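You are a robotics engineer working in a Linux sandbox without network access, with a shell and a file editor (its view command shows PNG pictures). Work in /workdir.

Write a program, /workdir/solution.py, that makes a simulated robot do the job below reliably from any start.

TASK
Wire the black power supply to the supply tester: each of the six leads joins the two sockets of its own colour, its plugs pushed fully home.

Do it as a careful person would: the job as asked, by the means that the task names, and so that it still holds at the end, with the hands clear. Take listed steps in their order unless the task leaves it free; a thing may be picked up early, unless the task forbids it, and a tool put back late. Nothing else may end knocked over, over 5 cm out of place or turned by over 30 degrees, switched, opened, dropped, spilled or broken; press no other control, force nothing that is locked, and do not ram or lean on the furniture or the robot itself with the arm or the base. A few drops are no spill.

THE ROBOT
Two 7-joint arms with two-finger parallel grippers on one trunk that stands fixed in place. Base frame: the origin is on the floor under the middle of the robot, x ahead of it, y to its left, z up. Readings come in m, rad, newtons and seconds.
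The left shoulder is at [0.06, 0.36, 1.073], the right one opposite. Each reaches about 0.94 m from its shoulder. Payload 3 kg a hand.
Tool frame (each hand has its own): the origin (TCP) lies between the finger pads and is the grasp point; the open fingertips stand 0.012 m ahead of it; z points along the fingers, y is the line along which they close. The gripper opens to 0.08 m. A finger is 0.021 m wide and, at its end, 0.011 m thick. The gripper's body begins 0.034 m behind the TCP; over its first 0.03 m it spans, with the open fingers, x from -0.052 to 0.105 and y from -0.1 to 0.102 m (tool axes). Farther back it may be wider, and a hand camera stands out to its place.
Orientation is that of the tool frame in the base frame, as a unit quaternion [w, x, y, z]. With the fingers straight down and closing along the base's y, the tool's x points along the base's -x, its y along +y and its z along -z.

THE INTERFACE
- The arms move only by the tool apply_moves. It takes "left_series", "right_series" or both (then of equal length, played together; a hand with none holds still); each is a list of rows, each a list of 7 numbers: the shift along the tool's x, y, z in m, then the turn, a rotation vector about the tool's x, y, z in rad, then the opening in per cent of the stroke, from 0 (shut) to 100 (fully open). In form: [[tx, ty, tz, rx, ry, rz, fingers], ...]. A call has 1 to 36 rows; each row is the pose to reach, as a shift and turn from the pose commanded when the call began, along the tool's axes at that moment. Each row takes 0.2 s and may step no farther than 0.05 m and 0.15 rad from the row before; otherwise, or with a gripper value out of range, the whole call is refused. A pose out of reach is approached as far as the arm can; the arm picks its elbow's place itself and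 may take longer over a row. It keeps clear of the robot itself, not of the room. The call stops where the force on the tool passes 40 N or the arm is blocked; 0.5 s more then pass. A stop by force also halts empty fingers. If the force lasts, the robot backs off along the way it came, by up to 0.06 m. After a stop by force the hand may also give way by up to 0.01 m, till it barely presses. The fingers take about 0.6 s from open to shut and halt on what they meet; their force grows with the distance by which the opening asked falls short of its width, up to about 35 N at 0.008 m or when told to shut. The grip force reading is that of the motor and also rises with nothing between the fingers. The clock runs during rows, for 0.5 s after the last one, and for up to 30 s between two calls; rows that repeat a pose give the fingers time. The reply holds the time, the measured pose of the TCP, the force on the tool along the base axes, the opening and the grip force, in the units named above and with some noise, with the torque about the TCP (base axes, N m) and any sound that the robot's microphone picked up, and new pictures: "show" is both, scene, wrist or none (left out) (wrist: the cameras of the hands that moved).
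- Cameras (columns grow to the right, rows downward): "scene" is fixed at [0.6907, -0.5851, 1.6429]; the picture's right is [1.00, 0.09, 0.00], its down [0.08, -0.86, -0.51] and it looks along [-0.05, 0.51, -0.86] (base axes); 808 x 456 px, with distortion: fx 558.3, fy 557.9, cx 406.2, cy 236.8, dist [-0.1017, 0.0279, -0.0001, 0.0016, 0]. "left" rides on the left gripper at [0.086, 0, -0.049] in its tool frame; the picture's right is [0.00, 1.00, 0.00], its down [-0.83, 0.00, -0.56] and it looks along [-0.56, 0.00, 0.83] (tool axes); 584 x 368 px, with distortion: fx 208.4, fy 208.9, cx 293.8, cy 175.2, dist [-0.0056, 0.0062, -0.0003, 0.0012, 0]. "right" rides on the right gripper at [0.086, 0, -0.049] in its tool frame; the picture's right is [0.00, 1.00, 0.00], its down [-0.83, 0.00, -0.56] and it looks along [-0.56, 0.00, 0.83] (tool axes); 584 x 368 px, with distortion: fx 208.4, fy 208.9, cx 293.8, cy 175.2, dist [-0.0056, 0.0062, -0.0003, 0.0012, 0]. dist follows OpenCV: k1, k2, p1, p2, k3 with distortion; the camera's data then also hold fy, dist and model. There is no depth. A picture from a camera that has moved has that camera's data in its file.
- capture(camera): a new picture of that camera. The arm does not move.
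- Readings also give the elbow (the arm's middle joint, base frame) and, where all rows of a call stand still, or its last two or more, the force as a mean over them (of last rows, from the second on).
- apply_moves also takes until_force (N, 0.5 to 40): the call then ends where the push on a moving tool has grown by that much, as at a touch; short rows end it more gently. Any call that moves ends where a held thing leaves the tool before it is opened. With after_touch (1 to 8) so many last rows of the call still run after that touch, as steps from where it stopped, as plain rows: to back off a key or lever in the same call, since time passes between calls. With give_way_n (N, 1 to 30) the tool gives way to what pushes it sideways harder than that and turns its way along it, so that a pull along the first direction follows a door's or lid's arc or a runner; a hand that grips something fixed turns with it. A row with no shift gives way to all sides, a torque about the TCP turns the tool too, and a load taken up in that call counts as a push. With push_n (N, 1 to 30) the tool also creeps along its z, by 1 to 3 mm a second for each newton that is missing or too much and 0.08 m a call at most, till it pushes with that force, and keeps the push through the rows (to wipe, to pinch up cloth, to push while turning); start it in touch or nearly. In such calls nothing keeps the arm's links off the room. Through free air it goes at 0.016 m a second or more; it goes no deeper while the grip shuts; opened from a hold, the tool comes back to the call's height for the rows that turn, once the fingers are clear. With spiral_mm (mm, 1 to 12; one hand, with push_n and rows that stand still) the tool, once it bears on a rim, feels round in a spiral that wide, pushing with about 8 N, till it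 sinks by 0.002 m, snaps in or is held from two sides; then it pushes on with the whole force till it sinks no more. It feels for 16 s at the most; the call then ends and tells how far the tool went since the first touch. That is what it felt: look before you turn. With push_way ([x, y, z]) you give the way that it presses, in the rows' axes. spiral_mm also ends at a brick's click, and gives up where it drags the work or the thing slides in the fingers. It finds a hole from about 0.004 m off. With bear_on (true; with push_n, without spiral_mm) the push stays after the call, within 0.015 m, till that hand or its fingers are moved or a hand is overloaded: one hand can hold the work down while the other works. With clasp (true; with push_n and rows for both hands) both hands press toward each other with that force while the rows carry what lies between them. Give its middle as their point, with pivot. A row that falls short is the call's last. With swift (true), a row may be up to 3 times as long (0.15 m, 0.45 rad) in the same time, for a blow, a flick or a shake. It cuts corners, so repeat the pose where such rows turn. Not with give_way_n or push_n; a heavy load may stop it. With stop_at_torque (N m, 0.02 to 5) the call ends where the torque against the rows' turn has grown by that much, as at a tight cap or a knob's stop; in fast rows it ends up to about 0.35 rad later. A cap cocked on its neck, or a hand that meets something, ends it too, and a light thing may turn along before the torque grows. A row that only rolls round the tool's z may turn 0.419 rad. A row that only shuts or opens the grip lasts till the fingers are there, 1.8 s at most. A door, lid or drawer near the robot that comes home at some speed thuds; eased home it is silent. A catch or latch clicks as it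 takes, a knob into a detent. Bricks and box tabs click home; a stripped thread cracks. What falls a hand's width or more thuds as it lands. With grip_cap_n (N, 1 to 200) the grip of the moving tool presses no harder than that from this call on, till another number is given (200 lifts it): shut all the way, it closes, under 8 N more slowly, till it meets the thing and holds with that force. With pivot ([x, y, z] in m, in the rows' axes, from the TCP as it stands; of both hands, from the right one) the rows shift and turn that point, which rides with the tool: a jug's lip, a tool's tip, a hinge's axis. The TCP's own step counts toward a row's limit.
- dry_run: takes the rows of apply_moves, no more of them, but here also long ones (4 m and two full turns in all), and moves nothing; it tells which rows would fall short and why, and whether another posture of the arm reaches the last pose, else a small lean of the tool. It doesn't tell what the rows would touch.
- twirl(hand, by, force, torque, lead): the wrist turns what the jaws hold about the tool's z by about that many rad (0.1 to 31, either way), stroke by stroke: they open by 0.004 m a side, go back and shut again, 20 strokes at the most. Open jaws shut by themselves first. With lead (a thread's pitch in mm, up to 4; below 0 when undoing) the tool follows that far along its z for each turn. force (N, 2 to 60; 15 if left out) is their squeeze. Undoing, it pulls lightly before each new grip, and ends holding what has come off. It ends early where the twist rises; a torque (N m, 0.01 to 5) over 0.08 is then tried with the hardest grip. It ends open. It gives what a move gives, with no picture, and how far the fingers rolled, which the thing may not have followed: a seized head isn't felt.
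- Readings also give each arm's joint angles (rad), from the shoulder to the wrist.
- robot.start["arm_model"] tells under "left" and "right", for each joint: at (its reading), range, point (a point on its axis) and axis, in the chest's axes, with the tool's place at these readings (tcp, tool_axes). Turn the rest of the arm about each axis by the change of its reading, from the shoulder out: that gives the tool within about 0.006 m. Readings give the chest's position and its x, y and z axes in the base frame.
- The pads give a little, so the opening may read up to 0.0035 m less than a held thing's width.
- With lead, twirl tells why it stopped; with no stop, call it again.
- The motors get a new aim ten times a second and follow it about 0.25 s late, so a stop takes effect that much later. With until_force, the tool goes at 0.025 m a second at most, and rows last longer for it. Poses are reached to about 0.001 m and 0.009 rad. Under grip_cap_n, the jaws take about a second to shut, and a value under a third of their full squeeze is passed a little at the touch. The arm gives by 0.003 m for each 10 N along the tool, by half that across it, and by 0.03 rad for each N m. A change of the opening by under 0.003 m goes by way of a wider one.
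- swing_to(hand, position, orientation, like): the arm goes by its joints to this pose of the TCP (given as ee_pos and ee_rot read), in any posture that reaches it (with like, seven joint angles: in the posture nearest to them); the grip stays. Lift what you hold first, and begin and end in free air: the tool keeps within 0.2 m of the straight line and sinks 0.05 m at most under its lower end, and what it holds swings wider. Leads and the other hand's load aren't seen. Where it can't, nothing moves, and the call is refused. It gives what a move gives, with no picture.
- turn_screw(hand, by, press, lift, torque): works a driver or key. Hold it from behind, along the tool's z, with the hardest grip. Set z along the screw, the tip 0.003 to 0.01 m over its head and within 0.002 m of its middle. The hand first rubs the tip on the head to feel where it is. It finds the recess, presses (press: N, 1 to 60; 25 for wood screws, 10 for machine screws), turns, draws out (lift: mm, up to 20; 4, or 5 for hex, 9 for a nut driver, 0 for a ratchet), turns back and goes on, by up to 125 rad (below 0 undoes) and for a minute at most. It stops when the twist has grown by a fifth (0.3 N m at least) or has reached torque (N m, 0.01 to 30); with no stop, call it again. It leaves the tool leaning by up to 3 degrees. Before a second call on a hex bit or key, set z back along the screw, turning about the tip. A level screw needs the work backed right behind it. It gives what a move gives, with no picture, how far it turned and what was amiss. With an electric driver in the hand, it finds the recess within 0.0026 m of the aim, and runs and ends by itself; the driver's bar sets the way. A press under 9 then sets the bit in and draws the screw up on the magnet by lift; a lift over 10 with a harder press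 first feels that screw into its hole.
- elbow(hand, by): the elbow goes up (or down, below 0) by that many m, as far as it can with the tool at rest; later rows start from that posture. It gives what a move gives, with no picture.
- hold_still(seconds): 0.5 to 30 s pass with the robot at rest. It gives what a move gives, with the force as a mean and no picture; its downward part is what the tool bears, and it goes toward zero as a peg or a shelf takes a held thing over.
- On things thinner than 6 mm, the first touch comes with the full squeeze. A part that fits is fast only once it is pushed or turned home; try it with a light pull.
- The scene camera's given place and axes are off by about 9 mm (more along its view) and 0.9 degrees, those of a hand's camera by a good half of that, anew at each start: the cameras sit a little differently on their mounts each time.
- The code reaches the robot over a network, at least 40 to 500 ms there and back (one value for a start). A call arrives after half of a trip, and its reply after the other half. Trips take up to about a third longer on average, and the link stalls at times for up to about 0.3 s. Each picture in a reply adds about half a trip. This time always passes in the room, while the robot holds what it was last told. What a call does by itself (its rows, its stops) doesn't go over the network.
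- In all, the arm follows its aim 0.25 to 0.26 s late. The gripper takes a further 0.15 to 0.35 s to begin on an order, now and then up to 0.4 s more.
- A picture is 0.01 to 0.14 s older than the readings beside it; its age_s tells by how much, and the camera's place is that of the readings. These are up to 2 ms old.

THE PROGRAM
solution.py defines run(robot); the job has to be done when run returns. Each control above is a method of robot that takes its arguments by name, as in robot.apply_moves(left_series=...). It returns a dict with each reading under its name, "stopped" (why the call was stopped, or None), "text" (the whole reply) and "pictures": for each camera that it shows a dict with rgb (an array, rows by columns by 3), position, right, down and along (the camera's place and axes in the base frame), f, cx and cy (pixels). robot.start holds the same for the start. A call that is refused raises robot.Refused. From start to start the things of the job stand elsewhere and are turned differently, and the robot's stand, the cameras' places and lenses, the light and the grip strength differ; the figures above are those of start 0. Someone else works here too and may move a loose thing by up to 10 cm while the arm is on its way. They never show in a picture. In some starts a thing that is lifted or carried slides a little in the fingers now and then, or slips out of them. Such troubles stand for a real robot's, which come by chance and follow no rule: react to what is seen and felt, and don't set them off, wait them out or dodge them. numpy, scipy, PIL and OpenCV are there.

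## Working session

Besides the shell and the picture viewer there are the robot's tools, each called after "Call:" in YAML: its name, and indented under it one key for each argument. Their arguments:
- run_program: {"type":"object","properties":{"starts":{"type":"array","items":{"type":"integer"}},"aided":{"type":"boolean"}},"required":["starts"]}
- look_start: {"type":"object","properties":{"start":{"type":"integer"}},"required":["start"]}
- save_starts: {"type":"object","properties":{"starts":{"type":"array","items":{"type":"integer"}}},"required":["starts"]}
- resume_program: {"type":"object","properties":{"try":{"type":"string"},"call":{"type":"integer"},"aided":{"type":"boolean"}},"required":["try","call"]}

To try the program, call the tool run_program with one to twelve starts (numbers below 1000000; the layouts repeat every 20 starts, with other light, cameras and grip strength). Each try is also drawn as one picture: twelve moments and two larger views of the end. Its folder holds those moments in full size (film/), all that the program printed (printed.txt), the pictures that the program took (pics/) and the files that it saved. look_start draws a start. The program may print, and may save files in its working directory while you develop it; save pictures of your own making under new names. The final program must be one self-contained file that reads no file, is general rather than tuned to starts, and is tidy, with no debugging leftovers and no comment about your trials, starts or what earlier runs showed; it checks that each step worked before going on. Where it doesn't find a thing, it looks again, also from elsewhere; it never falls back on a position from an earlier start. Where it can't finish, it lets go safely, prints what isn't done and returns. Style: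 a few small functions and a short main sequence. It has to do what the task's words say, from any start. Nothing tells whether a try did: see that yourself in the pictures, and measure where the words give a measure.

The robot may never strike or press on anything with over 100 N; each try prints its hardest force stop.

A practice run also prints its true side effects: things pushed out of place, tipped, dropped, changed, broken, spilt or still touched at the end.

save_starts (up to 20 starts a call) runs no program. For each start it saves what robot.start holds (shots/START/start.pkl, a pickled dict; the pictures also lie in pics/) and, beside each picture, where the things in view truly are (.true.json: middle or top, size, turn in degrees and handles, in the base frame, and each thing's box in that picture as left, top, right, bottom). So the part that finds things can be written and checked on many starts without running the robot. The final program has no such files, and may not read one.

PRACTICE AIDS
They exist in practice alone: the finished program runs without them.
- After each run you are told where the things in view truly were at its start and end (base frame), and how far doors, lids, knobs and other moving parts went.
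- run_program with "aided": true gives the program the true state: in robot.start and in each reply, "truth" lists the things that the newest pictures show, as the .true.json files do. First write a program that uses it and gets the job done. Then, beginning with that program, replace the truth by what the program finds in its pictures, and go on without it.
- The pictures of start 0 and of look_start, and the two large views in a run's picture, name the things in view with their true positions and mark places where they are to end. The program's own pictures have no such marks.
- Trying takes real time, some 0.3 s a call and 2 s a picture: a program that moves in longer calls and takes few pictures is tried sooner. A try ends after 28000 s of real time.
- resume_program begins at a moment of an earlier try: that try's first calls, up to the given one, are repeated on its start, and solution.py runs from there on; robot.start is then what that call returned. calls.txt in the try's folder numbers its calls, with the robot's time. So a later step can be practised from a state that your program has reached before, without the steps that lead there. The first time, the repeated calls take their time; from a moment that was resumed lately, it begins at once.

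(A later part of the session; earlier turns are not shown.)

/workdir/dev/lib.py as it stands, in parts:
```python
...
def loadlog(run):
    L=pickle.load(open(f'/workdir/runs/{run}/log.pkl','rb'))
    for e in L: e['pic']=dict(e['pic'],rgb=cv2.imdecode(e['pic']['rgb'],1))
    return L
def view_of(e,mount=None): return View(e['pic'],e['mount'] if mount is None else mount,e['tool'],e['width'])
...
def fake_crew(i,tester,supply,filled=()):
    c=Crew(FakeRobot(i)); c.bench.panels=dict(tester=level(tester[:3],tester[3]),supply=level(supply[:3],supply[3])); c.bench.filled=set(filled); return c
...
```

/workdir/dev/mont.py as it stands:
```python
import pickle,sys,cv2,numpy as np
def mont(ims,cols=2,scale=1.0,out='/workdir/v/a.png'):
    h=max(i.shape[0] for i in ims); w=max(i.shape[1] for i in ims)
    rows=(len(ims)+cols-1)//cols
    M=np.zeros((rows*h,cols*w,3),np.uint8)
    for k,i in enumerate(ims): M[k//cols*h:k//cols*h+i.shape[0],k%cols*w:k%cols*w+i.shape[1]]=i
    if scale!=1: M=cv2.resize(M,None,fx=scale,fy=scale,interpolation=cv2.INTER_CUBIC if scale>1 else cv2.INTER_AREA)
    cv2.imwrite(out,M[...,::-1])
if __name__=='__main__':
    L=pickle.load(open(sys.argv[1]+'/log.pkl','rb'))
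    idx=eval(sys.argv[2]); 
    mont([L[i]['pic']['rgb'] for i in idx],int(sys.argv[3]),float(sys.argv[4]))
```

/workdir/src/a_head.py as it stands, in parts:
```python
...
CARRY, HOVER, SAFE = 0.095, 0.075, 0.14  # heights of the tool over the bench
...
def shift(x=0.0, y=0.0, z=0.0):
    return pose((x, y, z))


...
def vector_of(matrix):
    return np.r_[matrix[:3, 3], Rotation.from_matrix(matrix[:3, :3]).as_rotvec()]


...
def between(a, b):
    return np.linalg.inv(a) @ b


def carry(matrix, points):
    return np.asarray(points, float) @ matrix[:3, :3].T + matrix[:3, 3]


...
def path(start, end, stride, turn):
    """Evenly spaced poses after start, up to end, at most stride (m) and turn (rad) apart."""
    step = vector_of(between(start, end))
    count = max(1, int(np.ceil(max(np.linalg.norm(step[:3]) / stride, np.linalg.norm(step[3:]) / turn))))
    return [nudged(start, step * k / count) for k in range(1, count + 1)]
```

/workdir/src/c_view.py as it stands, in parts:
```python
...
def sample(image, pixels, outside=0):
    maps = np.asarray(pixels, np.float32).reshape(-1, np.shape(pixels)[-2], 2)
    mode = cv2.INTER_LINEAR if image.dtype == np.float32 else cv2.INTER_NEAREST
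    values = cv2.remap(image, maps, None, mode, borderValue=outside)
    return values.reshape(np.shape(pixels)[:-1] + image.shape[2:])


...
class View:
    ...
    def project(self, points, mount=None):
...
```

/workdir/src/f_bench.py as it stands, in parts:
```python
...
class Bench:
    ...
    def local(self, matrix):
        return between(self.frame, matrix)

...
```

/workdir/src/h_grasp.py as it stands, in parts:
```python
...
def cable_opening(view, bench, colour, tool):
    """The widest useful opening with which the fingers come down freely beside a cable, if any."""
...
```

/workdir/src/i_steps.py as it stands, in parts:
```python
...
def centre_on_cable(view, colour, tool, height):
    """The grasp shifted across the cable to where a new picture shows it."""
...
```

View /workdir/v/a.png

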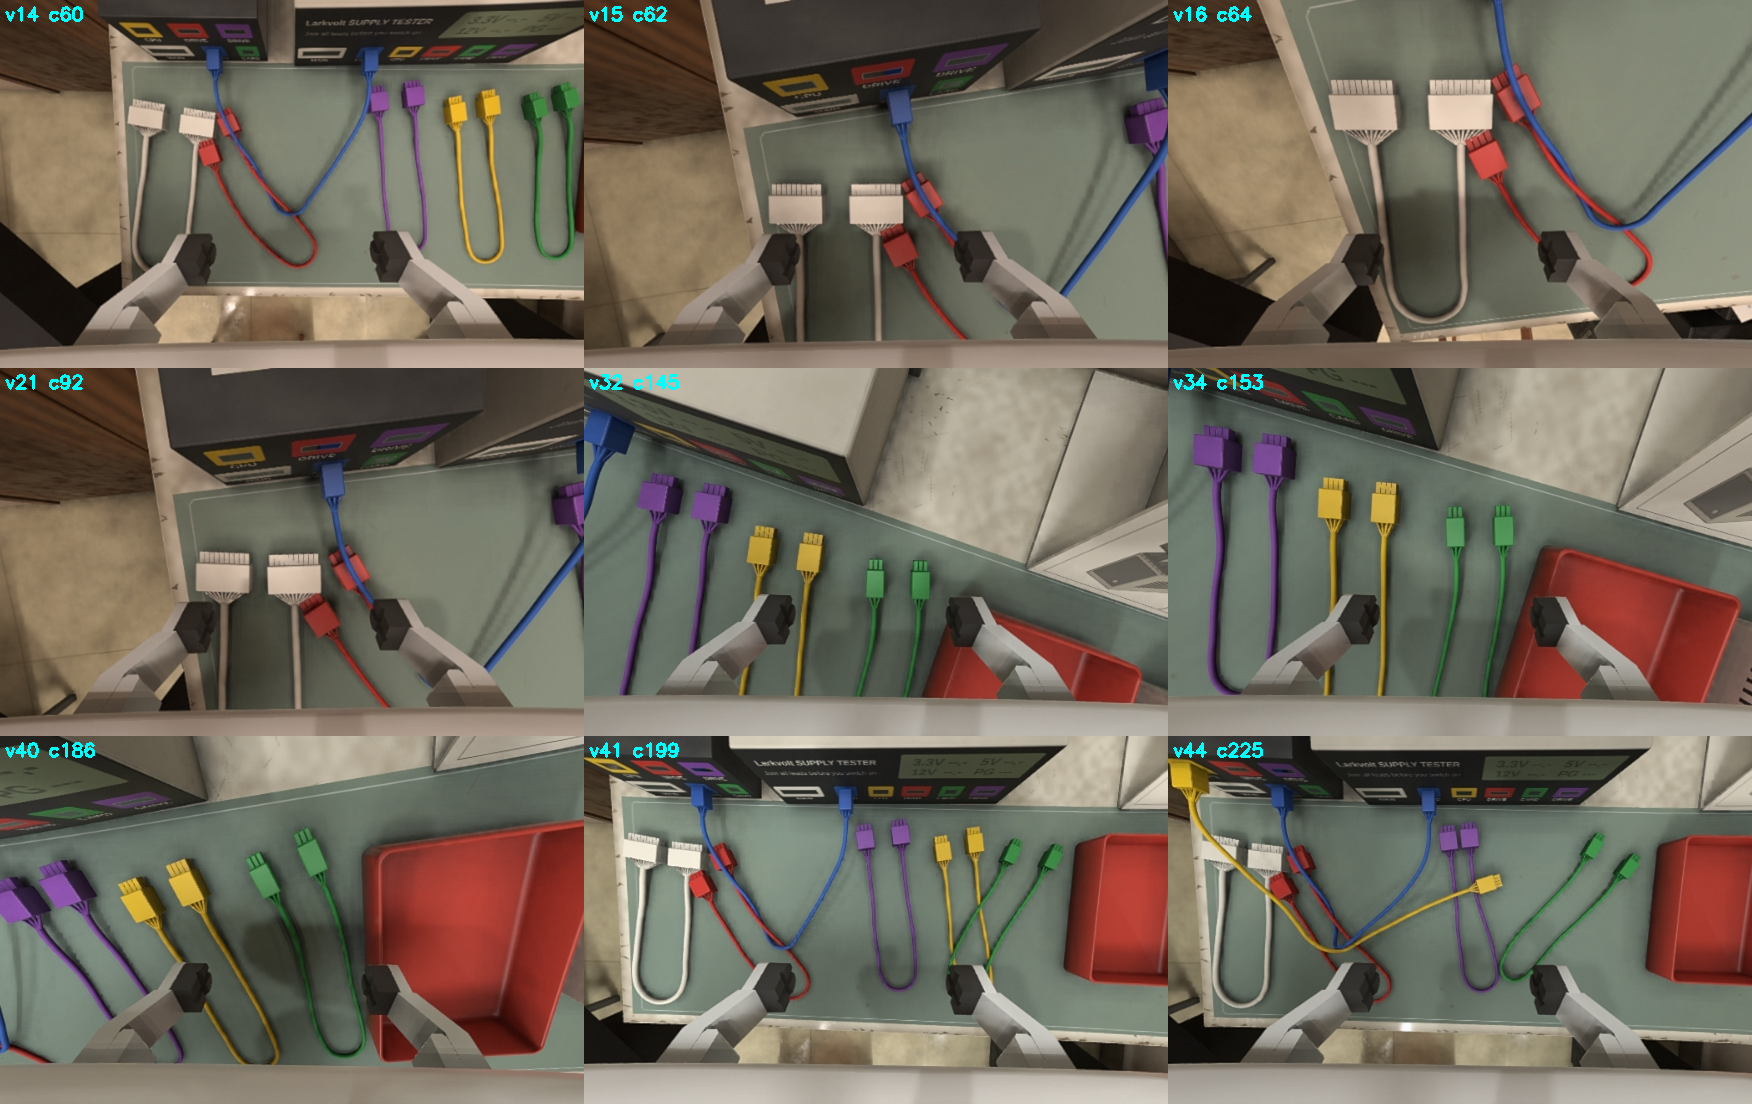

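```bash
cd /workdir; cat > dev/t11.py <<'E'
from lib import *
L=loadlog('007_start0')
c=fake_crew(0,[0.7848,-0.0751,0.7413,0.8096],[0.6098,0.1074,0.7413,0.7863]); b=c.bench
for i in (16,19):
    v=view_of(L[i]); tool=shift(z=-HOVER)@v.tool
    t2=centre_on_cable(v,'white',tool,b.height); print(vector_of(between(tool,t2)),vector_of(b.local(tool)),cable_opening(v,b,'white',t2))
T=b.frame; ims=[]
for z in (0.035,0.05):
  for i in (33,34,40,41):
    v=view_of(L[i])
    x,y=np.meshgrid(np.arange(0.0,-0.25,-0.001),np.arange(-0.2,-0.4,-0.001),indexing='ij')
    ims.append(sample(L[i]['pic']['rgb'].astype(np.float32),v.project(carry(T,np.dstack([x,y,0*x+z])))).astype(np.uint8))
    im=ims[-1]
    im[::50,:]=255; im[:,::50]=255
mont(ims,4,2)
E
python3 dev/t11.py; sed -n 60,72p runs/007_start0/calls.txt; grep -n "^\[6[3-9] \|^\[70 " runs/007_start0/notes.txt | cut -c1-150
```

```text
[0.    0.001 0.    0.    0.    0.   ] [-0.139  0.285  0.013  3.083 -0.262  0.407] 0.024
[ 0. -0.  0.  0.  0. -0.] [-0.14   0.284  0.019  2.989 -0.227  0.806] 0.024
60 149.5 s apply_moves
61 153.6 s apply_moves
62 154.8 s apply_moves
63 160.5 s apply_moves
64 161.7 s apply_moves
65 163.8 s apply_moves
66 166.8 s apply_moves
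67 168.3 s apply_moves
68 169.7 s apply_moves
69 171.0 s apply_moves
70 173.5 s apply_moves
71 175.2 s apply_moves
72 177.8 s apply_moves
49:[63 160 v15] travel left False 0.0024 [ 0.5  0.4  0.2  2.2 -0.7  0.5 -1.2]
50:[63 160 v15]   cable [-0.1425  0.2838  0.0147 -0.0221 -0.2612 -0.1682] to [-0.1     0.32    0.0075 -0.     -0.     -0.    ]
51:[70 174 v16]    apply_moves None stopped in row 7 (left hand): the force on the tool changed by as much as was asked; the commanded pose now li []
52:[70 174 v16] pinch 0.024 [ 0.0024  0.0005 -0.0065 -0.0033 -0.001  -0.0022] 0.7629 [ 0.  -0.2  0.2]
53:[70 174 v16] SETBACK the fingers came down on something
```

View /workdir/v/a.png

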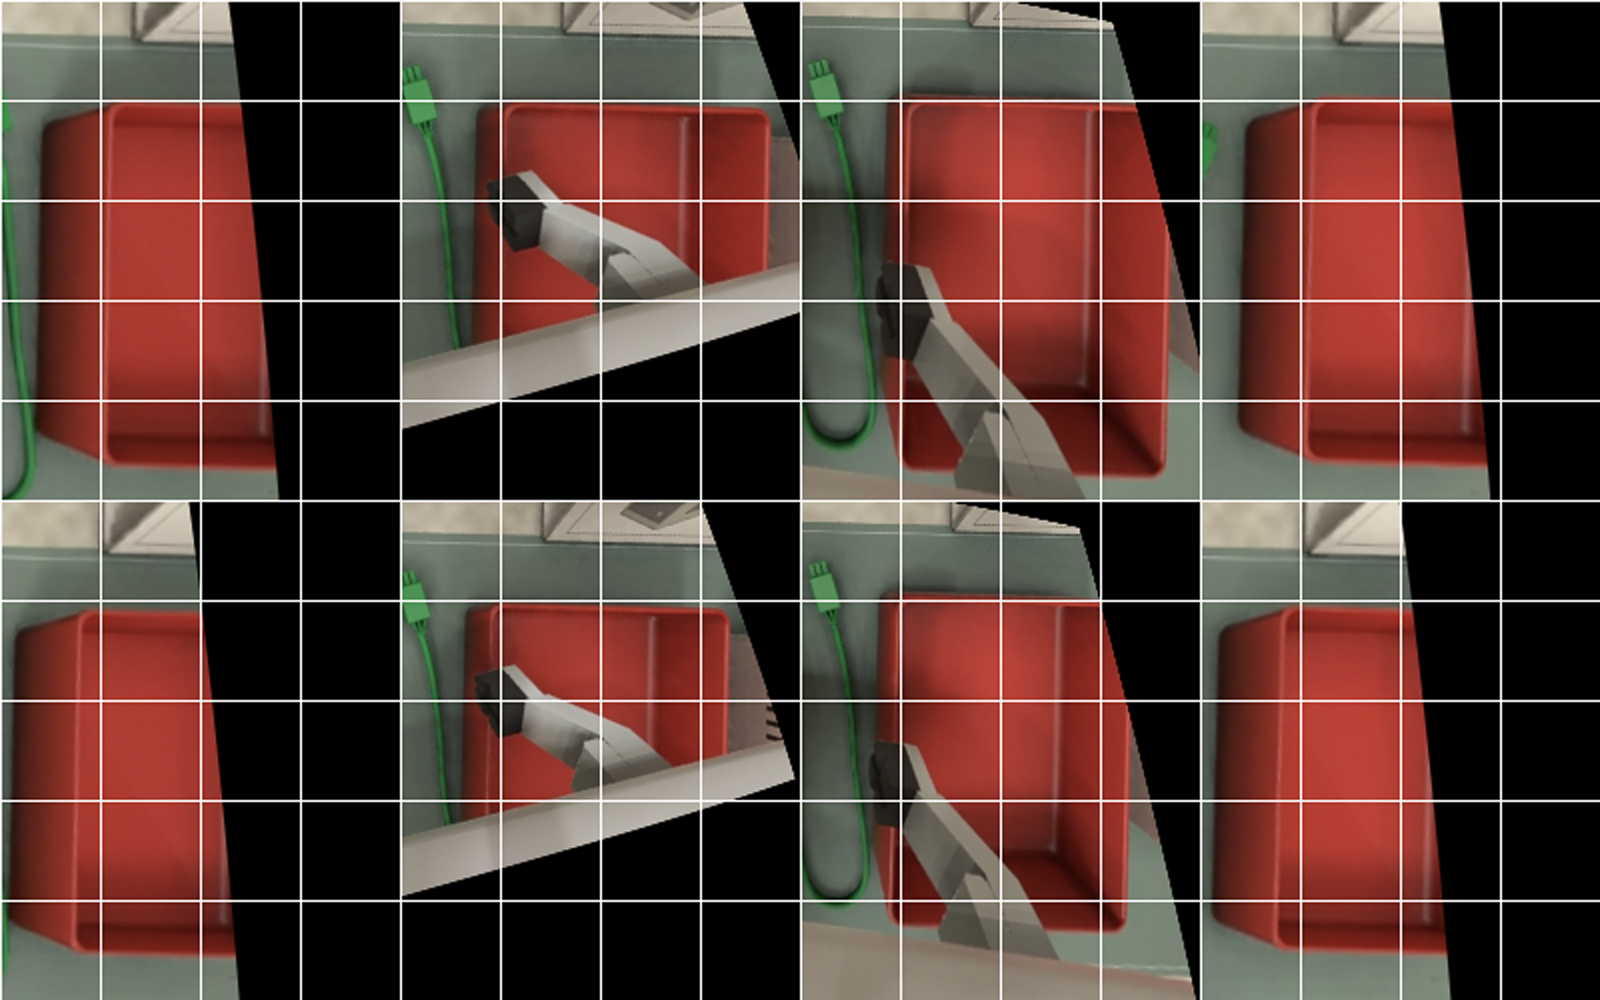

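```bash
cd /workdir; ls runs/007_start0/film; dev/n 007_start0 125 260 130 | grep -v "\] plug"
```

```text
00_0s.png
01_45s.png
02_70s.png
03_111s.png
04_170s.png
05_240s.png
06_303s.png
07_441s.png
08_637s.png
09_838s.png
10_933s.png
11_1058s.png
[238 630 v45] apply_moves None stopped in row 1 (right hand): the force on the tool changed by as much as was asked; the commanded
[242 642 v46] MOVE yellow tester [-0.1493 -0.0414 -1.1988]
[242 642 v46] relocate 60 240
[243 651 v46] cable [-0.1696 0.0105 0.0147 -0.1569 -0.2296 -1.1916] to [-0.13 -0.05 0.0075 -0. -0. -0.5236]
[250 664 v47] pinch 0.013 [-0.0005 -0.0012 -0.0008 -0.0006 0.0022 -0.0006] 0.7566 [ 0. -1.3 1.3]
[251 666 v47] width 0.0039
[252 669 v47] laid
[253 671 v47] apply_moves None stopped in row 1 (right hand): the force on the tool changed by as much as was asked; the commanded
[257 678 v48] MOVE yellow tester [-0.1511 -0.004 -0.8678]
[261 693 v49] relocate 60 105
[264 709 v49] cable [-0.192 0.0473 0.0147 -0.1276 -0.2407 -0.969 ] to [-0.13 -0.05 0.0075 -0. 0. -0.5236]
[271 722 v50] pinch 0.024 [-0.0001 0.0011 -0.0003 -0.0008 -0.0022 0.0038] 0.7562 [-0.4 0.9 -1.4]
[272 724 v50] width 0.0037
[273 729 v50] laid
[274 731 v50] apply_moves None stopped in row 1 (right hand): the force on the tool changed by as much as was asked; the commanded
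[278 738 v51] MOVE yellow tester [-0.1603 -0.0126 -0.8453]
[288 766 v52] pinch 0.034 [ 0.0013 0.0011 -0.0012 0.0018 0.0023 -0.0007] 0.7585 [-0.1 -0.1 -0.3]
[289 768 v52] width 0.0192 0.02 40
[292 777 v53] sight [-0.2 0.1 -0.3] 0.0192
[292 777 v53] hold 0.9298 [-0.4 -1.6 -1.5] [-0. -3.3 -0.5] err [ 1.3 -0.3 0.7] 0 tilt 95
[298 792 v53] pushed True [-0.0012 0.0018 -0.001 0.0064 0.0148 -0.0009] [-0.5 -0.5 -1.3]
[302 800 v54] MOVE red tester [-0.068 0.2403 0.4593]
[310 820 v55] pinch 0.029 [ 0.0006 -0.0002 -0.001 0.0021 -0.0019 -0.0001] 0.7579 [0.2 1.3 1.4]
[311 822 v55] width 0.0225 0.023 30
[313 838 v55] apply_moves pop, pop None []
[314 839 v56] sight [-0.5 0.8 -0.7] 0.0223
[314 839 v56] hold 0.6885 [ 1. -1.7 -0.9] [-0. -5.3 -0.5] err [-0.3 0.7 3.5] 1 tilt 102
[320 857 v56] pushed True [-0.0004 0.0011 0.0007 0.0098 0.0157 0.0012] [ 0.2 -0.2 -0.6]
[324 866 v57] MOVE red supply [-0.115 0.2202 1.2517]
[332 885 v58] pinch 0.037 [ 0.0011 0.0001 -0. 0.001 -0.0026 -0.005 ] 0.7573 [ 0.6 -0.7 -0.8]
[333 887 v58] width 0.0226 0.023 30
[336 895 v59] sight [ 0.7 -0.2 0.5] 0.0226
[336 895 v59] hold 0.8793 [ 1.2 -1.6 -1.7] [ 0. -3.4 0.4] err [-0.8 -0.4 4.2] 0 tilt 102
[342 914 v59] pushed True [ 0.0096 0.0158 0.0006 0.0237 0.0631 -0.1049] [-1.1 0.6 -0.7]
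[360 957 v64] SETBACK no loose purple plug is to be seen
[371 980 v69] SETBACK no loose purple plug is to be seen
[382 1005 v74] SETBACK no loose purple plug is to be seen
[393 1029 v79] SETBACK no loose purple plug is to be seen
[404 1052 v84] SETBACK no loose purple plug is to be seen
[407 1058 v85] cpu 133.8293
```

```bash
cd /workdir; python3 - <<'E'
import cv2,sys,glob
sys.path.insert(0,'dev')
from mont import mont
ims=[cv2.imread('runs/007_start0/film/04_170s.png')[...,::-1][50:330,150:560]]
for f in sorted(glob.glob('runs/007_start13/film/*'))[1:9]:
    ims.append(cv2.imread(f)[...,::-1][100:380,200:610])
mont(ims,3,1.5)
E
```

```text
(no output)
```

View /workdir/v/a.png

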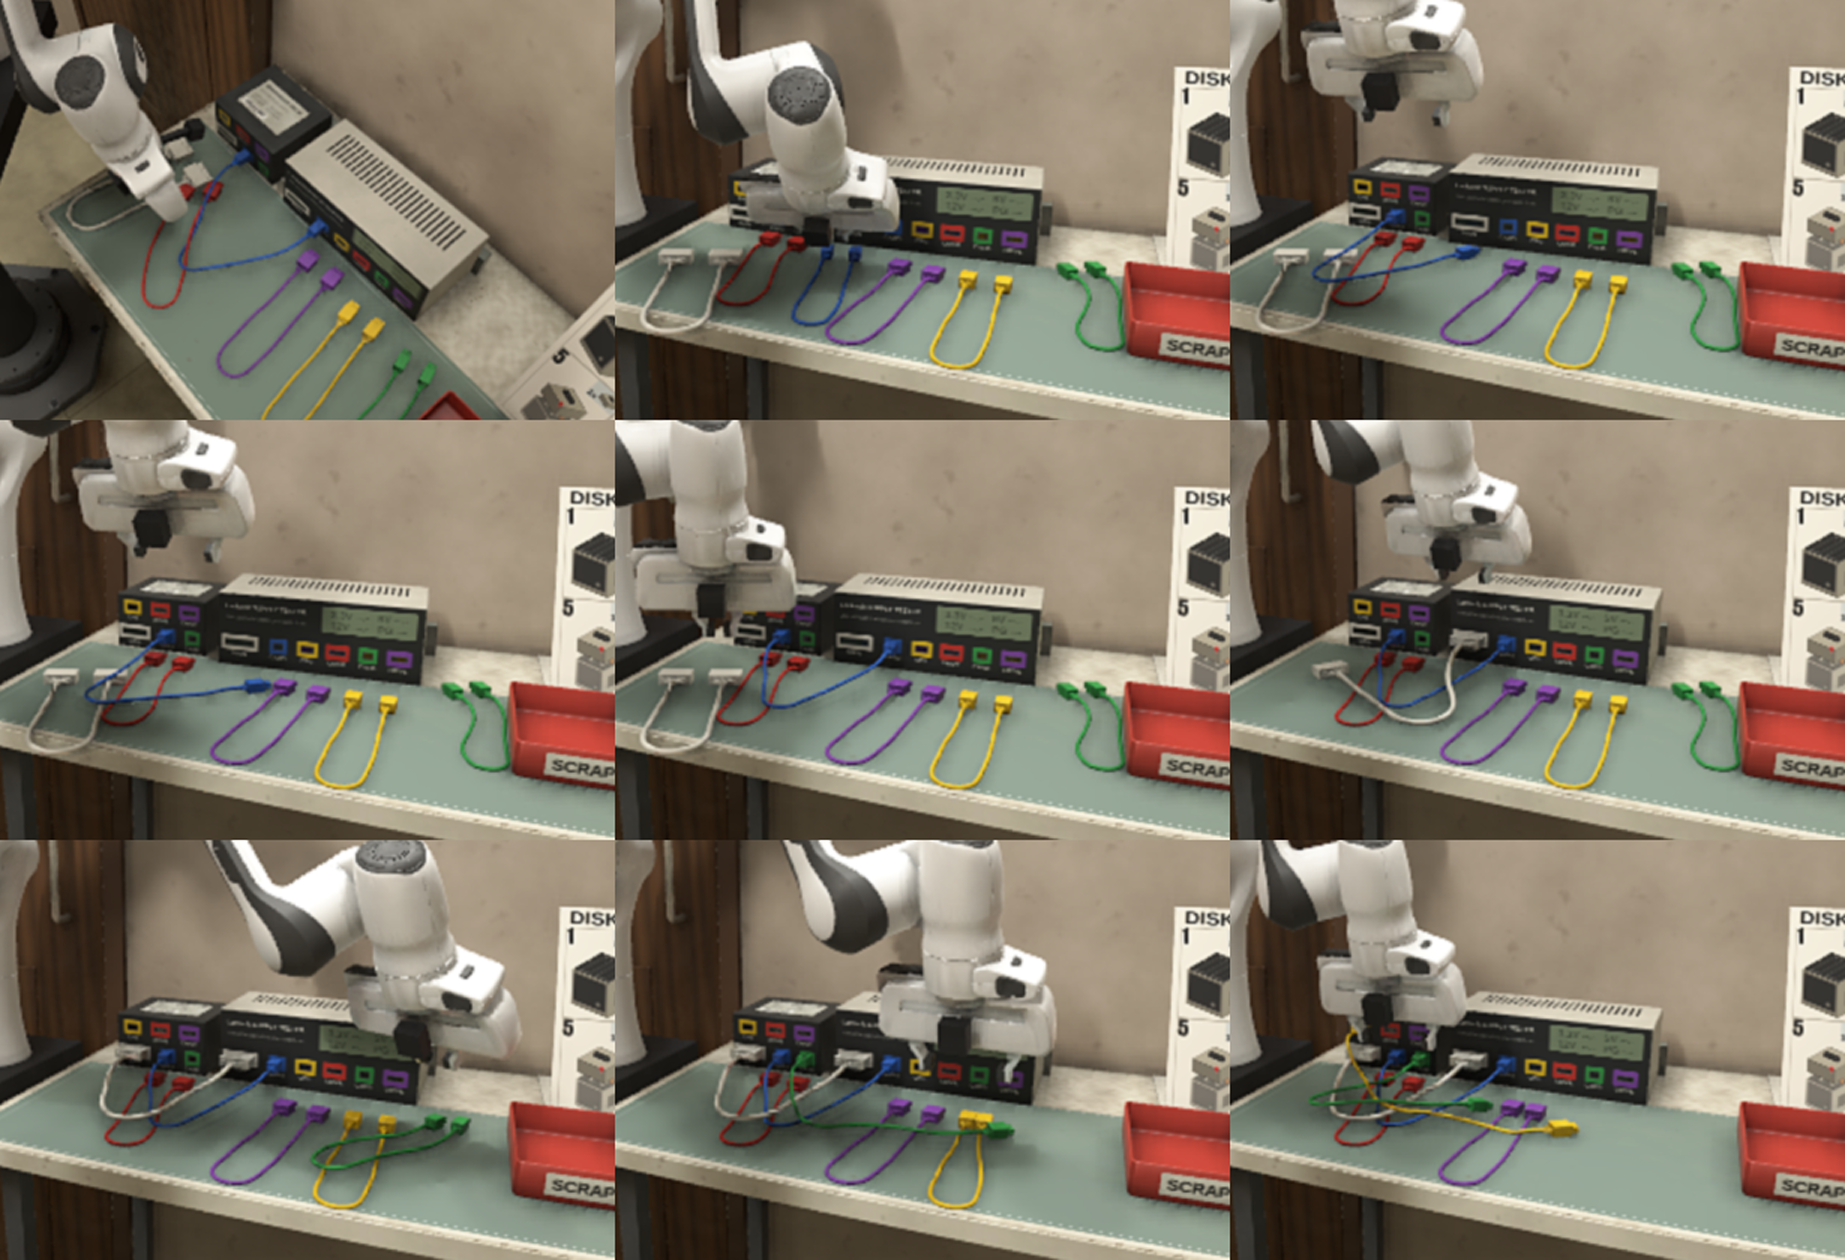

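```bash
cd /workdir; for r in 5 13 8; do echo == $r; dev/n 007_start$r 1 400 125 | grep -v "\] plug\|\] sight\|\] hold\|relocate\|laid\|mount\|came down" | sed 's/apply_moves None stopped in row \([0-9]*\).*/STOP \1/' ; done
```

```text
== 5
[16 34 v8] MOVE blue supply [-0.0544 0.0944 0.1409]
[24 51 v9] pinch 0.03 [ 0.0002 -0.001 0. 0.002 0.0006 -0.0001] 0.757 [0.5 0.4 1.2]
[25 52 v9] width 0.0148 0.016 35
[34 79 v10] pushed True [ 0.0005 0.0003 -0.0001 -0.0008 0.0238 -0.008 ] [-0.8 -1.3 0.6]
[38 86 v11] MOVE blue tester [-0.0483 0.0523 -0.6874]
[42 96 v12] STOP 2
[42 96 v12] SETBACK the left arm was stopped: stopped in row 2 (left hand): the force on the tool changed by as much as was a
[45 101 v13] MOVE blue tester [-0.0482 0.0523 -0.6863]
[49 110 v14] STOP 2
[49 110 v14] SETBACK the left arm was stopped: stopped in row 2 (left hand): the force on the tool changed by as much as was 
[52 115 v15] MOVE blue tester [-0.0485 0.0525 -0.6793]
[56 125 v16] STOP 2
[56 125 v16] SETBACK the left arm was stopped: stopped in row 2 (left hand): the force on the tool changed by as much as was 
[59 130 v17] MOVE blue tester [-0.0484 0.0523 -0.6852]
[63 140 v18] STOP 2
[63 140 v18] SETBACK the left arm was stopped: stopped in row 2 (left hand): the force on the tool changed by as much as was 
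[66 145 v19] MOVE white tester [-0.051 0.2485 -0.163 ]
[74 160 v20] pinch 0.059 [-0.0013 0.001 0.0003 0.0012 0.0053 0.0008] 0.756 [0.3 0.2 0. ]
[75 163 v20] width 0.0443 0.045 30
[84 188 v21] pushed True [ 0.0005 0.0012 0.0005 -0.0003 0.0332 0.0083] [-1.8 -0.2 -0.3]
[86 192 v21] apply_moves pop None []
[88 195 v22] MOVE white supply [-0.0626 0.2614 0.5697]
[96 210 v23] pinch 0.059 [-0.0001 -0.0004 0.0003 -0.0014 -0.0038 0.0034] 0.7566 [-0.7 -0.3 0. ]
[97 212 v23] width 0.0436 0.045 30
[105 234 v24] pushed True [-0.0003 0.0005 0.0005 -0.0003 0.0212 -0.0075] [-1.4 -0.3 -1.2]
[111 245 v26] MOVE green supply [-0.097 -0.1869 0.2838]
[129 287 v30] STOP 8
[129 287 v30] pinch 0.03 [ 0.0042 0.0014 -0.0072 -0.0105 -0.0043 0.0011] 0.7652 [0.3 0.9 0.9]
[132 293 v31] MOVE green supply [-0.0968 -0.1872 0.2689]
[140 310 v32] STOP 8
[140 310 v32] pinch 0.03 [ 0.0036 0.001 -0.0071 -0.0056 -0.0074 -0.0047] 0.7649 [ 0.9 -0.4 1.2]
[143 316 v33] MOVE green supply [-0.0969 -0.1868 0.2713]
[151 333 v34] STOP 8
[151 333 v34] pinch 0.03 [ 0.0034 0.0006 -0.0071 -0.009 -0.0052 -0.0096] 0.7647 [-0.8 0. 3. ]
[154 339 v35] MOVE green supply [-0.0969 -0.1868 0.2704]
[161 361 v36] STOP 8
[161 361 v36] pinch 0.03 [ 0.0041 0. -0.007 -0.0086 -0.0074 -0.0017] 0.765 [ 0.7 0.7 -0.8]
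[164 366 v37] MOVE green supply [-0.0969 -0.1867 0.2207]
[172 388 v38] STOP 8
[172 388 v38] pinch 0.03 [ 0.0061 0. -0.0055 -0.0105 -0.0101 -0.0024] 0.7647 [-1.4 1. 1.2]
[175 394 v39] MOVE yellow supply [-0.0748 -0.101 -0.1697]
[185 418 v40] pinch 0.034 [-0.0016 0.0005 0.0001 -0.0013 0.0028 0.0037] 0.7558 [0.1 0.8 0.6]
[186 420 v40] width 0.019 0.02 40
[195 455 v41] pushed True [-0.0008 -0.0016 0.0004 -0.0037 0.0158 -0.0022] [-0.3 -2.1 -1.1]
[201 469 v42] MOVE yellow tester [-0.1228 -0.0393 -1.1144]
[213 496 v43] pinch 0.034 [ 0.0019 0.0001 -0.0019 0.0072 0.0087 -0.0049] 0.7595 [0.3 0.5 2.1]
[214 498 v43] width 0.0191 0.02 30
[223 521 v44] pushed True [ 0.0012 0.0006 -0.0025 -0.0003 0.0223 0.0149] [-1.7 0.2 0.2]
[227 528 v45] MOVE red tester [-0.1067 0.1286 -0.2028]
[239 554 v46] pinch 0.037 [ 0.0001 -0.0004 -0.003 -0.0032 0.0009 -0.0031] 0.7595 [0.9 0.4 2.7]
[240 556 v46] width 0.0225 0.023 30
[242 567 v46] apply_moves pop, pop, pop None []
[248 584 v47] pushed True [ 0.0003 -0.0029 0.0008 0.0157 0.0411 0.0291] [-0.2 -2.5 -0.5]
[254 602 v48] MOVE red supply [-0.0961 0.1843 0.991 ]
[262 618 v49] pinch 0.037 [ 0.0008 -0.0012 -0.0021 0.0003 0.002 -0.0033] 0.7591 [-0.1 -0.3 0.3]
[263 620 v49] width 0.0222 0.023 30
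[272 642 v50] pushed True [ 0.0061 0.0053 0.0007 0.0078 0.0419 -0.0171] [-0.5 -0.7 -0.8]
[290 679 v55] SETBACK no loose purple plug is to be seen
[309 719 v60] SETBACK no loose purple plug is to be seen
[328 759 v65] SETBACK no loose purple plug is to be seen
[347 799 v70] SETBACK no loose purple plug is to be seen
[366 839 v75] SETBACK no loose purple plug is to be seen
[369 843 v76] cpu 94.1479
== 13
[16 34 v8] MOVE blue supply [-0.0447 0.1373 0.1033]
[24 50 v9] pinch 0.03 [-0.0003 0.0001 -0.0002 0.0012 -0.002 -0.0001] 0.7563 [-0.9 -0.1 0.8]
[25 51 v9] width 0.0148 0.016 40
[33 78 v10] pushed True [ 0.0128 -0.0022 0.0004 -0.0162 0.0306 -0.0249] [-0.6 -1.7 -1.3]
[39 86 v11] MOVE blue tester [-0.0391 0.097 -0.6512]
[40 92 v11] cable [-0.0829 0.1315 0.0171 -0.1704 -0.5048 -0.636 ] to [-0.07 0.09 0.0075 -0. 0. -0. ]
[45 101 v12] pinch 0.024 [ 0.0005 0.0007 -0.0001 -0.006 0.0011 -0.0032] 0.7584 [ 0.2 0.3 -0.2]
[46 103 v12] width 0.0036
[52 113 v13] MOVE blue tester [-0.0815 0.0564 -0.9707]
[58 126 v14] pinch 0.03 [-0.0004 0.001 -0.0011 -0.0004 -0.001 -0.0039] 0.7571 [0.1 0.1 1. ]
[59 127 v14] width 0.0149 0.016 30
[68 148 v15] pushed True [ 0.0011 0.0011 0.0002 0.0025 0.0291 -0.0124] [-1.3 0.7 1. ]
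[72 154 v16] MOVE white tester [-0.1191 0.2616 0.3251]
[75 164 v17] cable [-0.163 0.2458 0.0147 0.0434 -0.2594 0.3299] to [-0.09 0.29 0.0075 -0. 0. 0. ]
[82 175 v18] pinch 0.013 [ 0. 0.0019 -0.0026 -0.002 -0.0054 0.0049] 0.7581 [-0.7 -2.3 4.6]
[83 176 v18] width 0.0058
[91 190 v19] MOVE white tester [-0.0911 0.2934 0.1143]
[99 205 v20] pinch 0.059 [-0.0006 0.0005 -0.0014 0.0003 -0.003 -0.0003] 0.7573 [-0.1 -0.3 1.3]
[100 207 v20] width 0.0441 0.045 30
[109 235 v21] pushed True [ 0.0139 0.0034 -0.0002 0.0069 0.0493 -0.0689] [ 0. -1.5 0.7]
[113 241 v22] MOVE white supply [-0.1286 0.2818 0.9739]
[120 258 v23] pinch 0.059 [-0.0016 -0.0005 -0.0003 -0.0028 0.0044 -0.0003] 0.7559 [ 0.8 -0.1 0.8]
[121 259 v23] width 0.0446 0.045 30
[130 280 v24] pushed True [-0.0006 -0.0003 0.0009 -0.0051 0.0237 -0.0036] [ 1. -1.9 -0.8]
[138 292 v26] MOVE green supply [-0.0077 -0.1847 0.6244]
[139 303 v26] cable [-0.0548 -0.2144 0.012 -0. -0. 0.3626] to [-0.06 -0.18 0.0075 0. -0. -0.5236]
[144 312 v27] pinch 0.024 [ 0.0011 0.0004 -0.0011 0. -0. 0.0013] 0.754 [-0.1 -0.5 0.8]
[145 313 v27] width 0.0041
[151 326 v28] MOVE green supply [-0.0555 -0.1768 -0.4224]
[159 346 v29] STOP 8
[159 346 v29] pinch 0.022 [ 0.0047 -0.0002 -0.0071 0.0034 0.0015 -0.0035] 0.7649 [0.5 0.3 0.9]
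[162 352 v30] MOVE green supply [-0.0552 -0.1763 -0.3946]
[170 371 v31] STOP 7
[170 371 v31] pinch 0.022 [ 0.0043 0.0004 -0.0065 -0.0008 -0.0037 -0.0055] 0.7642 [ 0.5 -0.2 -0.3]
[173 377 v32] MOVE green supply [-0.055 -0.1767 -0.3899]
[181 394 v33] STOP 8
[181 394 v33] pinch 0.026 [ 0.0017 0.0005 -0.0069 0.0045 0.0004 0.0047] 0.7632 [-0.3 -0.8 0.3]
[184 400 v34] MOVE green supply [-0.0546 -0.1762 -0.3729]
[192 416 v35] pinch 0.022 [ 0.0015 -0.0012 -0.0005 -0.0007 -0.0059 0.004 ] 0.7576 [0.2 0.2 0. ]
[193 418 v35] width 0.015 0.016 30
[200 450 v36] pushed True [-0.0019 -0.0003 0.0004 -0.0053 0.0247 -0.009 ] [ 1.2 -0.8 0.2]
[204 456 v37] MOVE yellow supply [-0.0847 -0.0752 0.0337]
[207 471 v38] cable [-0.1316 -0.0765 0.0147 -0.0075 -0.2617 -0.0573] to [-0.15 -0.14 0.0075 -0. -0. 0. ]
[214 482 v39] STOP 8
[214 482 v39] pinch 0.013 [ 0.0009 -0.0002 -0.0046 0.0004 0.005 -0.0005] 0.7603 [-0.9 0.9 2.9]
[217 487 v40] MOVE yellow supply [-0.0851 -0.0748 0.0438]
[220 503 v41] cable [-0.1718 -0.075 0.0147 -0.0065 -0.2617 -0.0491] to [-0.07 -0.13 0.0075 0. -0. -0. ]
[227 513 v42] pinch 0.024 [-0.0011 0.0001 0.0002 -0.0085 -0.0045 0.0014] 0.7551 [0.9 0.4 1. ]
[228 515 v42] width 0.004
[234 526 v43] MOVE yellow supply [-0.0657 -0.1172 0.0042]
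[237 539 v44] cable [-0.1428 -0.117 0.0147 -0.0018 -0.2618 -0.0134] to [-0.07 -0.09 0.0075 0. 0. -0. ]
[244 550 v45] pinch 0.024 [0.0003 0.0013 0.001 0.0053 0.002 0.004 ] 0.7547 [ 0.9 -0.2 0.7]
[245 552 v45] width 0.004
[251 562 v46] MOVE yellow supply [-0.0692 -0.0815 0.0439]
[259 578 v47] pinch 0.034 [-0.0001 0.0016 -0.0011 -0.0017 0.0013 0.0016] 0.7573 [-0.7 0. 2.5]
[260 580 v47] width 0.0189 0.02 30
[269 612 v48] pushed True [-0.0009 -0. -0.0004 -0.0014 0.035 0.0046] [-1.5 -2.4 0.3]
[272 616 v48] STOP 3
[275 620 v49] MOVE yellow tester [-0.1122 -0.0476 -1.238 ]
[278 633 v50] cable [-0.1311 0.0056 0.0147 -0.1686 -0.2245 -1.2806] to [-0.11 -0.07 0.0075 0. 0. -0.2618]
[285 644 v51] pinch 0.018 [ 0.0004 0.0006 -0.0025 0.0026 -0.0069 -0.0053] 0.7581 [-0.2 -2.1 3.8]
[286 645 v51] width 0.0038
[291 656 v51] apply_moves thud None []
[292 657 v52] MOVE red tester [-0.0517 0.1764 -0.0451]
[295 668 v53] cable [-0.1082 0.1784 0.0147 0.0031 -0.2618 0.0235] to [-0.07 0.15 0.0075 0. 0. -0.2618]
[302 678 v54] pinch 0.018 [-0.0011 -0.0002 0.0003 0.004 0.0048 -0.0025] 0.755 [0.4 0.5 1.6]
[303 680 v54] width 0.0041
[309 688 v55] MOVE red tester [-0.0659 0.1541 -0.1327]
[317 703 v56] pinch 0.037 [ 0.0009 0.0004 -0.0012 -0.0063 0.0039 0.0042] 0.7579 [0.1 1.7 2.1]
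[318 705 v56] width 0.0225 0.023 30
[327 731 v57] pushed True [-0.0013 -0.0006 0.0006 0.0063 0.0324 -0.006 ] [-0.1 -1.3 0.1]
[331 738 v58] MOVE red supply [-0.0277 0.2184 0.4354]
[332 746 v58] cable [-0.1027 0.1779 0.0147 0.0913 -0.2511 0.6931] to [-0.06 0.16 0.0075 0. -0. 0.5236]
[339 756 v59] pinch 0.013 [ 0.0002 -0.0005 -0.0006 0.0055 0.003 0.0033] 0.7562 [-0.4 0.1 0.6]
[340 758 v59] width 0.0037
[346 769 v60] MOVE red supply [-0.0594 0.1613 0.5257]
[354 784 v61] STOP 8
[354 784 v61] pinch 0.037 [ 0.0029 0.0021 -0.0059 -0.0064 -0.0058 -0.0123] 0.7629 [-0.6 1. 3.4]
[357 789 v62] MOVE red supply [-0.0573 0.1599 0.4229]
[365 804 v63] STOP 8
[365 804 v63] pinch 0.037 [ 0.002 0.0001 -0.0053 -0.0077 0.0001 -0.0096] 0.762 [-0.5 0.9 3.5]
[368 809 v64] MOVE purple supply [-0.0817 0.0145 0.0594]
[371 821 v65] cable [-0.1393 0.0241 0.0147 -0.0181 -0.2614 -0.1374] to [-0.07 -0.07 0.0075 -0. 0. -0. ]
[378 832 v66] pinch 0.024 [ 0.0005 0.0001 -0.0002 0.0031 0.0028 -0.0046] 0.7559 [ 0.1 0.1 -0.1]
[379 834 v66] width 0.0039
[380 839 v66] STOP 4
[381 840 v66] STOP 1
[387 851 v68] MOVE purple supply [-0.0767 -0.0139 0.3431]
[390 868 v69] cable [-0.2153 -0.0626 0.0147 0.0439 -0.2593 0.3333] to [-0.1 0. 0.0075 0. 0. -0. ]
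[397 878 v70] pinch 0.018 [-0.0017 0.0015 -0.0005 -0.0068 0.0012 0.0067] 0.7556 [ 0.4 -0.1 0.2]
[398 880 v70] width 0.0039
[404 891 v71] MOVE purple supply [-0.0975 -0.0225 -0.1564]
[407 910 v72] cable [-0.2329 -0.0111 0.0147 0.0016 -0.2618 0.0122] to [-0.11 0.01 0.0075 -0. -0. -0.2618]
[414 921 v73] pinch 0.018 [ 0.0014 0.0005 -0.0011 0.008 0.0049 0.0012] 0.757 [-0.2 0. 4.2]
[415 922 v73] width 0.0035
[425 941 v76] MOVE purple supply [-0.1133 -0.0116 -0.4605]
[428 957 v77] cable [-0.2027 0.0243 0.0147 -0.0351 -0.2602 -0.2663] to [-0.12 0.01 0.0075 0. 0. -0.5236]
[435 968 v78] STOP 8
[435 968 v78] pinch 0.018 [ 0.0018 0.0021 -0.0027 -0.0006 0.0094 -0.0012] 0.7586 [0.8 0.3 1.7]
[446 991 v83] MOVE purple supply [-0.1156 -0.0151 -0.4297]
[449 1006 v84] cable [-0.2037 0.0241 0.0171 -0.0654 -0.5208 -0.2442] to [-0.12 0.01 0.0075 -0. 0. -0.5236]
[453 1013 v85] pinch 0.018 [ 0.0008 -0.001 -0.0002 -0.002 -0.0016 -0.0035] 0.7586 [-0.5 1.2 2.6]
[454 1015 v85] width 0.0044
[460 1024 v86] cpu 194.9625
== 8
[16 38 v8] MOVE blue supply [-0.0334 0.1097 -0.0645]
[17 44 v8] cable [-0.0891 0.1124 0.0171 -0.0169 -0.5234 -0.063 ] to [-0.07 0.12 0.0075 0. -0. -0. ]
[21 53 v9] pinch 0.024 [ 0.0001 0. -0.0008 0.0034 0.0009 0.0014] 0.7586 [-0.5 -0.1 0.2]
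[22 54 v9] width 0.0033
[28 65 v10] MOVE blue supply [-0.0681 0.119 -0.0223]
[36 82 v11] pinch 0.03 [ 0.0008 0.0003 -0.0008 0.0001 0.0014 0.0042] 0.7573 [0.9 1.4 2.3]
[37 84 v11] width 0.0145 0.016 30
[45 110 v12] pushed True [ 0.0061 0.0003 0.0005 -0.0012 0.0214 -0.0023] [-1. 1.3 -0.2]
[49 118 v13] MOVE blue tester [-0.0576 0.077 -0.5769]
[57 134 v14] pinch 0.03 [-0. -0.0004 0.0005 0.0013 0.0047 -0.0008] 0.7558 [-0.4 0.6 1.6]
[58 136 v14] width 0.0149 0.016 35
[64 156 v15] pushed True [-0.001 0.0003 0.0008 0.005 0.0159 -0.0023] [-1.3 -1.3 -0.8]
[68 163 v16] MOVE white tester [-0.0544 0.2653 0.0103]
[71 174 v17] cable [-0.1115 0.2628 0.0147 0.0057 -0.2618 0.0434] to [-0.09 0.28 0.0075 -0. 0. 0.2618]
[77 185 v18] pinch 0.024 [-0.0001 0.0006 0.0008 -0.003 0.0041 0.0008] 0.7546 [-0.4 0.5 0.4]
[78 187 v18] width 0.0057
[84 198 v19] MOVE white tester [-0.0825 0.2751 0.0703]
[87 209 v20] cable [-0.1388 0.266 0.0147 0.0154 -0.2615 0.1167] to [-0.11 0.27 0.0075 -0. 0. 0.2618]
[94 221 v21] pinch 0.024 [ 0.0009 -0.0002 0.0003 0.0018 0.0019 -0.0017] 0.7554 [ 0.3 -0.3 -0.3]
[95 223 v21] width 0.0059
[101 234 v22] MOVE white tester [-0.1018 0.2633 0.0861]
[109 252 v23] pinch 0.051 [-0.0001 -0.0002 -0.0004 0.0019 0.0005 -0.0062] 0.7565 [-0.2 0.9 0.2]
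[110 254 v23] width 0.0439 0.045 30
[119 281 v24] pushed True [-0.0001 0.0005 0.0004 0.0031 0.0234 -0.0002] [-0.8 -0.9 -0.5]
[123 288 v25] MOVE white supply [-0.0901 0.278 0.7796]
[131 306 v26] STOP 8
[131 306 v26] pinch 0.059 [ 0.0009 0.0015 -0.003 -0.0134 -0.0012 -0.009 ] 0.7593 [-0.5 0.1 2.8]
[134 312 v27] MOVE white supply [-0.0899 0.2785 0.7716]
[142 329 v28] pinch 0.059 [ 0.0008 0.0014 -0.0031 -0.0033 0.0001 -0.0089] 0.7593 [-0.5 1.5 5.1]
[145 335 v29] MOVE green supply [-0.1257 -0.1628 0.5296]
[167 388 v34] STOP 8
[167 388 v34] pinch 0.03 [ 0.0034 0.0014 -0.0076 -0.0157 -0.0072 -0.0003] 0.7645 [-0.6 -0.7 1.1]
[170 394 v35] MOVE green supply [-0.1259 -0.1629 0.5007]
[178 414 v36] STOP 8
[178 414 v36] pinch 0.03 [ 0.0038 0.0007 -0.0081 -0.0049 -0.0033 -0.0051] 0.7651 [ 0.3 -0.2 1.4]
[181 419 v37] MOVE green supply [-0.1258 -0.1628 0.4968]
[189 438 v38] STOP 8
[189 438 v38] pinch 0.03 [ 0.0036 0.0004 -0.0076 -0.0121 -0.0029 -0.0032] 0.7646 [-0.3 0.2 0.9]
[192 444 v39] MOVE green supply [-0.1255 -0.1633 0.4984]
[200 463 v40] STOP 8
[200 463 v40] pinch 0.03 [ 0.0051 0.0013 -0.0075 -0.0071 -0.0008 -0.0028] 0.7653 [-0.6 0.7 1.4]
[203 469 v41] MOVE green supply [-0.1256 -0.1631 0.4958]
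[211 487 v42] STOP 8
[211 487 v42] pinch 0.03 [ 0.0045 0.0001 -0.007 -0.0122 -0.007 -0.0012] 0.7645 [-1.4 0.1 0.6]
[214 493 v43] MOVE yellow supply [-0.0549 -0.0881 0.08 ]
[224 520 v44] pinch 0.034 [-0.0001 -0.0004 0.0004 0.004 -0.0031 -0.0017] 0.7559 [0.1 0.8 0.7]
[225 522 v44] width 0.0187 0.02 35
[234 559 v45] pushed True [0.0066 0.0028 0.0007 0.0049 0.016 0.0162] [-0.2 -0.6 -0.6]
[240 574 v46] MOVE yellow tester [-0.1688 -0.0072 -1.3012]
[245 596 v47] cable [-0.1946 0.0755 0.0147 -0.1592 -0.2286 -1.2093] to [-0.17 -0.03 0.0075 -0. -0. -0.5236]
[252 609 v48] pinch 0.013 [ 0.0007 -0.0004 -0.0003 -0.0024 0.0013 0.0056] 0.7559 [0.3 0.7 0.1]
[253 611 v48] width 0.0038
[254 616 v48] STOP 7
[255 618 v48] STOP 1
[261 633 v49] MOVE yellow tester [-0.1991 -0.0094 -1.2124]
[266 653 v50] cable [-0.219 0.0433 0.0147 -0.1592 -0.2286 -1.2091] to [-0.2 -0.03 0.0075 -0. -0. -0.5236]
[273 665 v51] pinch 0.018 [ 0. 0.0015 0.0002 -0.004 0.0019 0.0011] 0.7552 [-0.1 -0.5 1.1]
[274 667 v51] width 0.0031
[282 688 v52] MOVE yellow tester [-0.2265 0.0283 -0.7041]
[290 706 v53] pinch 0.034 [-0. -0.0004 0.0007 0.001 0.0003 -0.0014] 0.7556 [0.1 0.2 1.8]
[291 708 v53] width 0.019 0.02 30
[300 738 v54] pushed True [-0.0014 0.0003 -0.0058 -0.0043 0.0092 -0.0006] [-1.8 -0.3 0. ]
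[304 745 v55] MOVE red tester [-0.0846 0.1641 0.2759]
[307 758 v56] cable [-0.1388 0.1486 0.0147 0.0441 -0.2593 0.3353] to [-0.06 0.16 0.0075 0. 0. 0.5236]
[314 770 v57] pinch 0.024 [ 0.0023 -0.0001 -0.0004 -0.0021 -0.0024 0.0035] 0.7564 [-0.2 1.4 2.2]
[315 772 v57] width 0.0036
[321 784 v58] MOVE red tester [-0.0591 0.158 0.4711]
[329 802 v59] pinch 0.037 [ 0.0015 0.0006 -0.0023 -0.0059 -0.0068 -0.0059] 0.759 [0.1 2.5 4.6]
[330 803 v59] width 0.0225 0.023 30
[337 830 v60] pushed True [-0.0004 0.0004 0.0005 0.0086 0.0353 -0.0006] [ 1.9 0. -1. ]
[341 838 v61] MOVE red supply [-0.0494 0.2079 0.3496]
[343 843 v62] SETBACK the red lead offers no hold
[346 852 v63] MOVE red supply [-0.0498 0.2078 0.3422]
[348 857 v64] SETBACK the red lead offers no hold
[351 866 v65] MOVE red supply [-0.0493 0.208 0.3359]
[353 871 v66] SETBACK the red lead offers no hold
[356 881 v67] MOVE purple supply [-0.0517 0.0244 -0.2487]
[358 886 v68] SETBACK the purple lead offers no hold
[361 894 v69] MOVE purple supply [-0.0517 0.0239 -0.287 ]
[363 899 v70] SETBACK the purple lead offers no hold
[366 907 v71] MOVE purple supply [-0.0519 0.0238 -0.2741]
[368 912 v72] SETBACK the purple plug is not where it was
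[371 918 v73] MOVE purple supply [-0.0518 0.0237 -0.2994]
[373 922 v74] SETBACK the purple plug is not where it was
[376 928 v75] MOVE purple supply [-0.0517 0.0241 -0.2676]
[378 933 v76] SETBACK the purple plug is not where it was
[381 939 v77] cpu 145.3776
```

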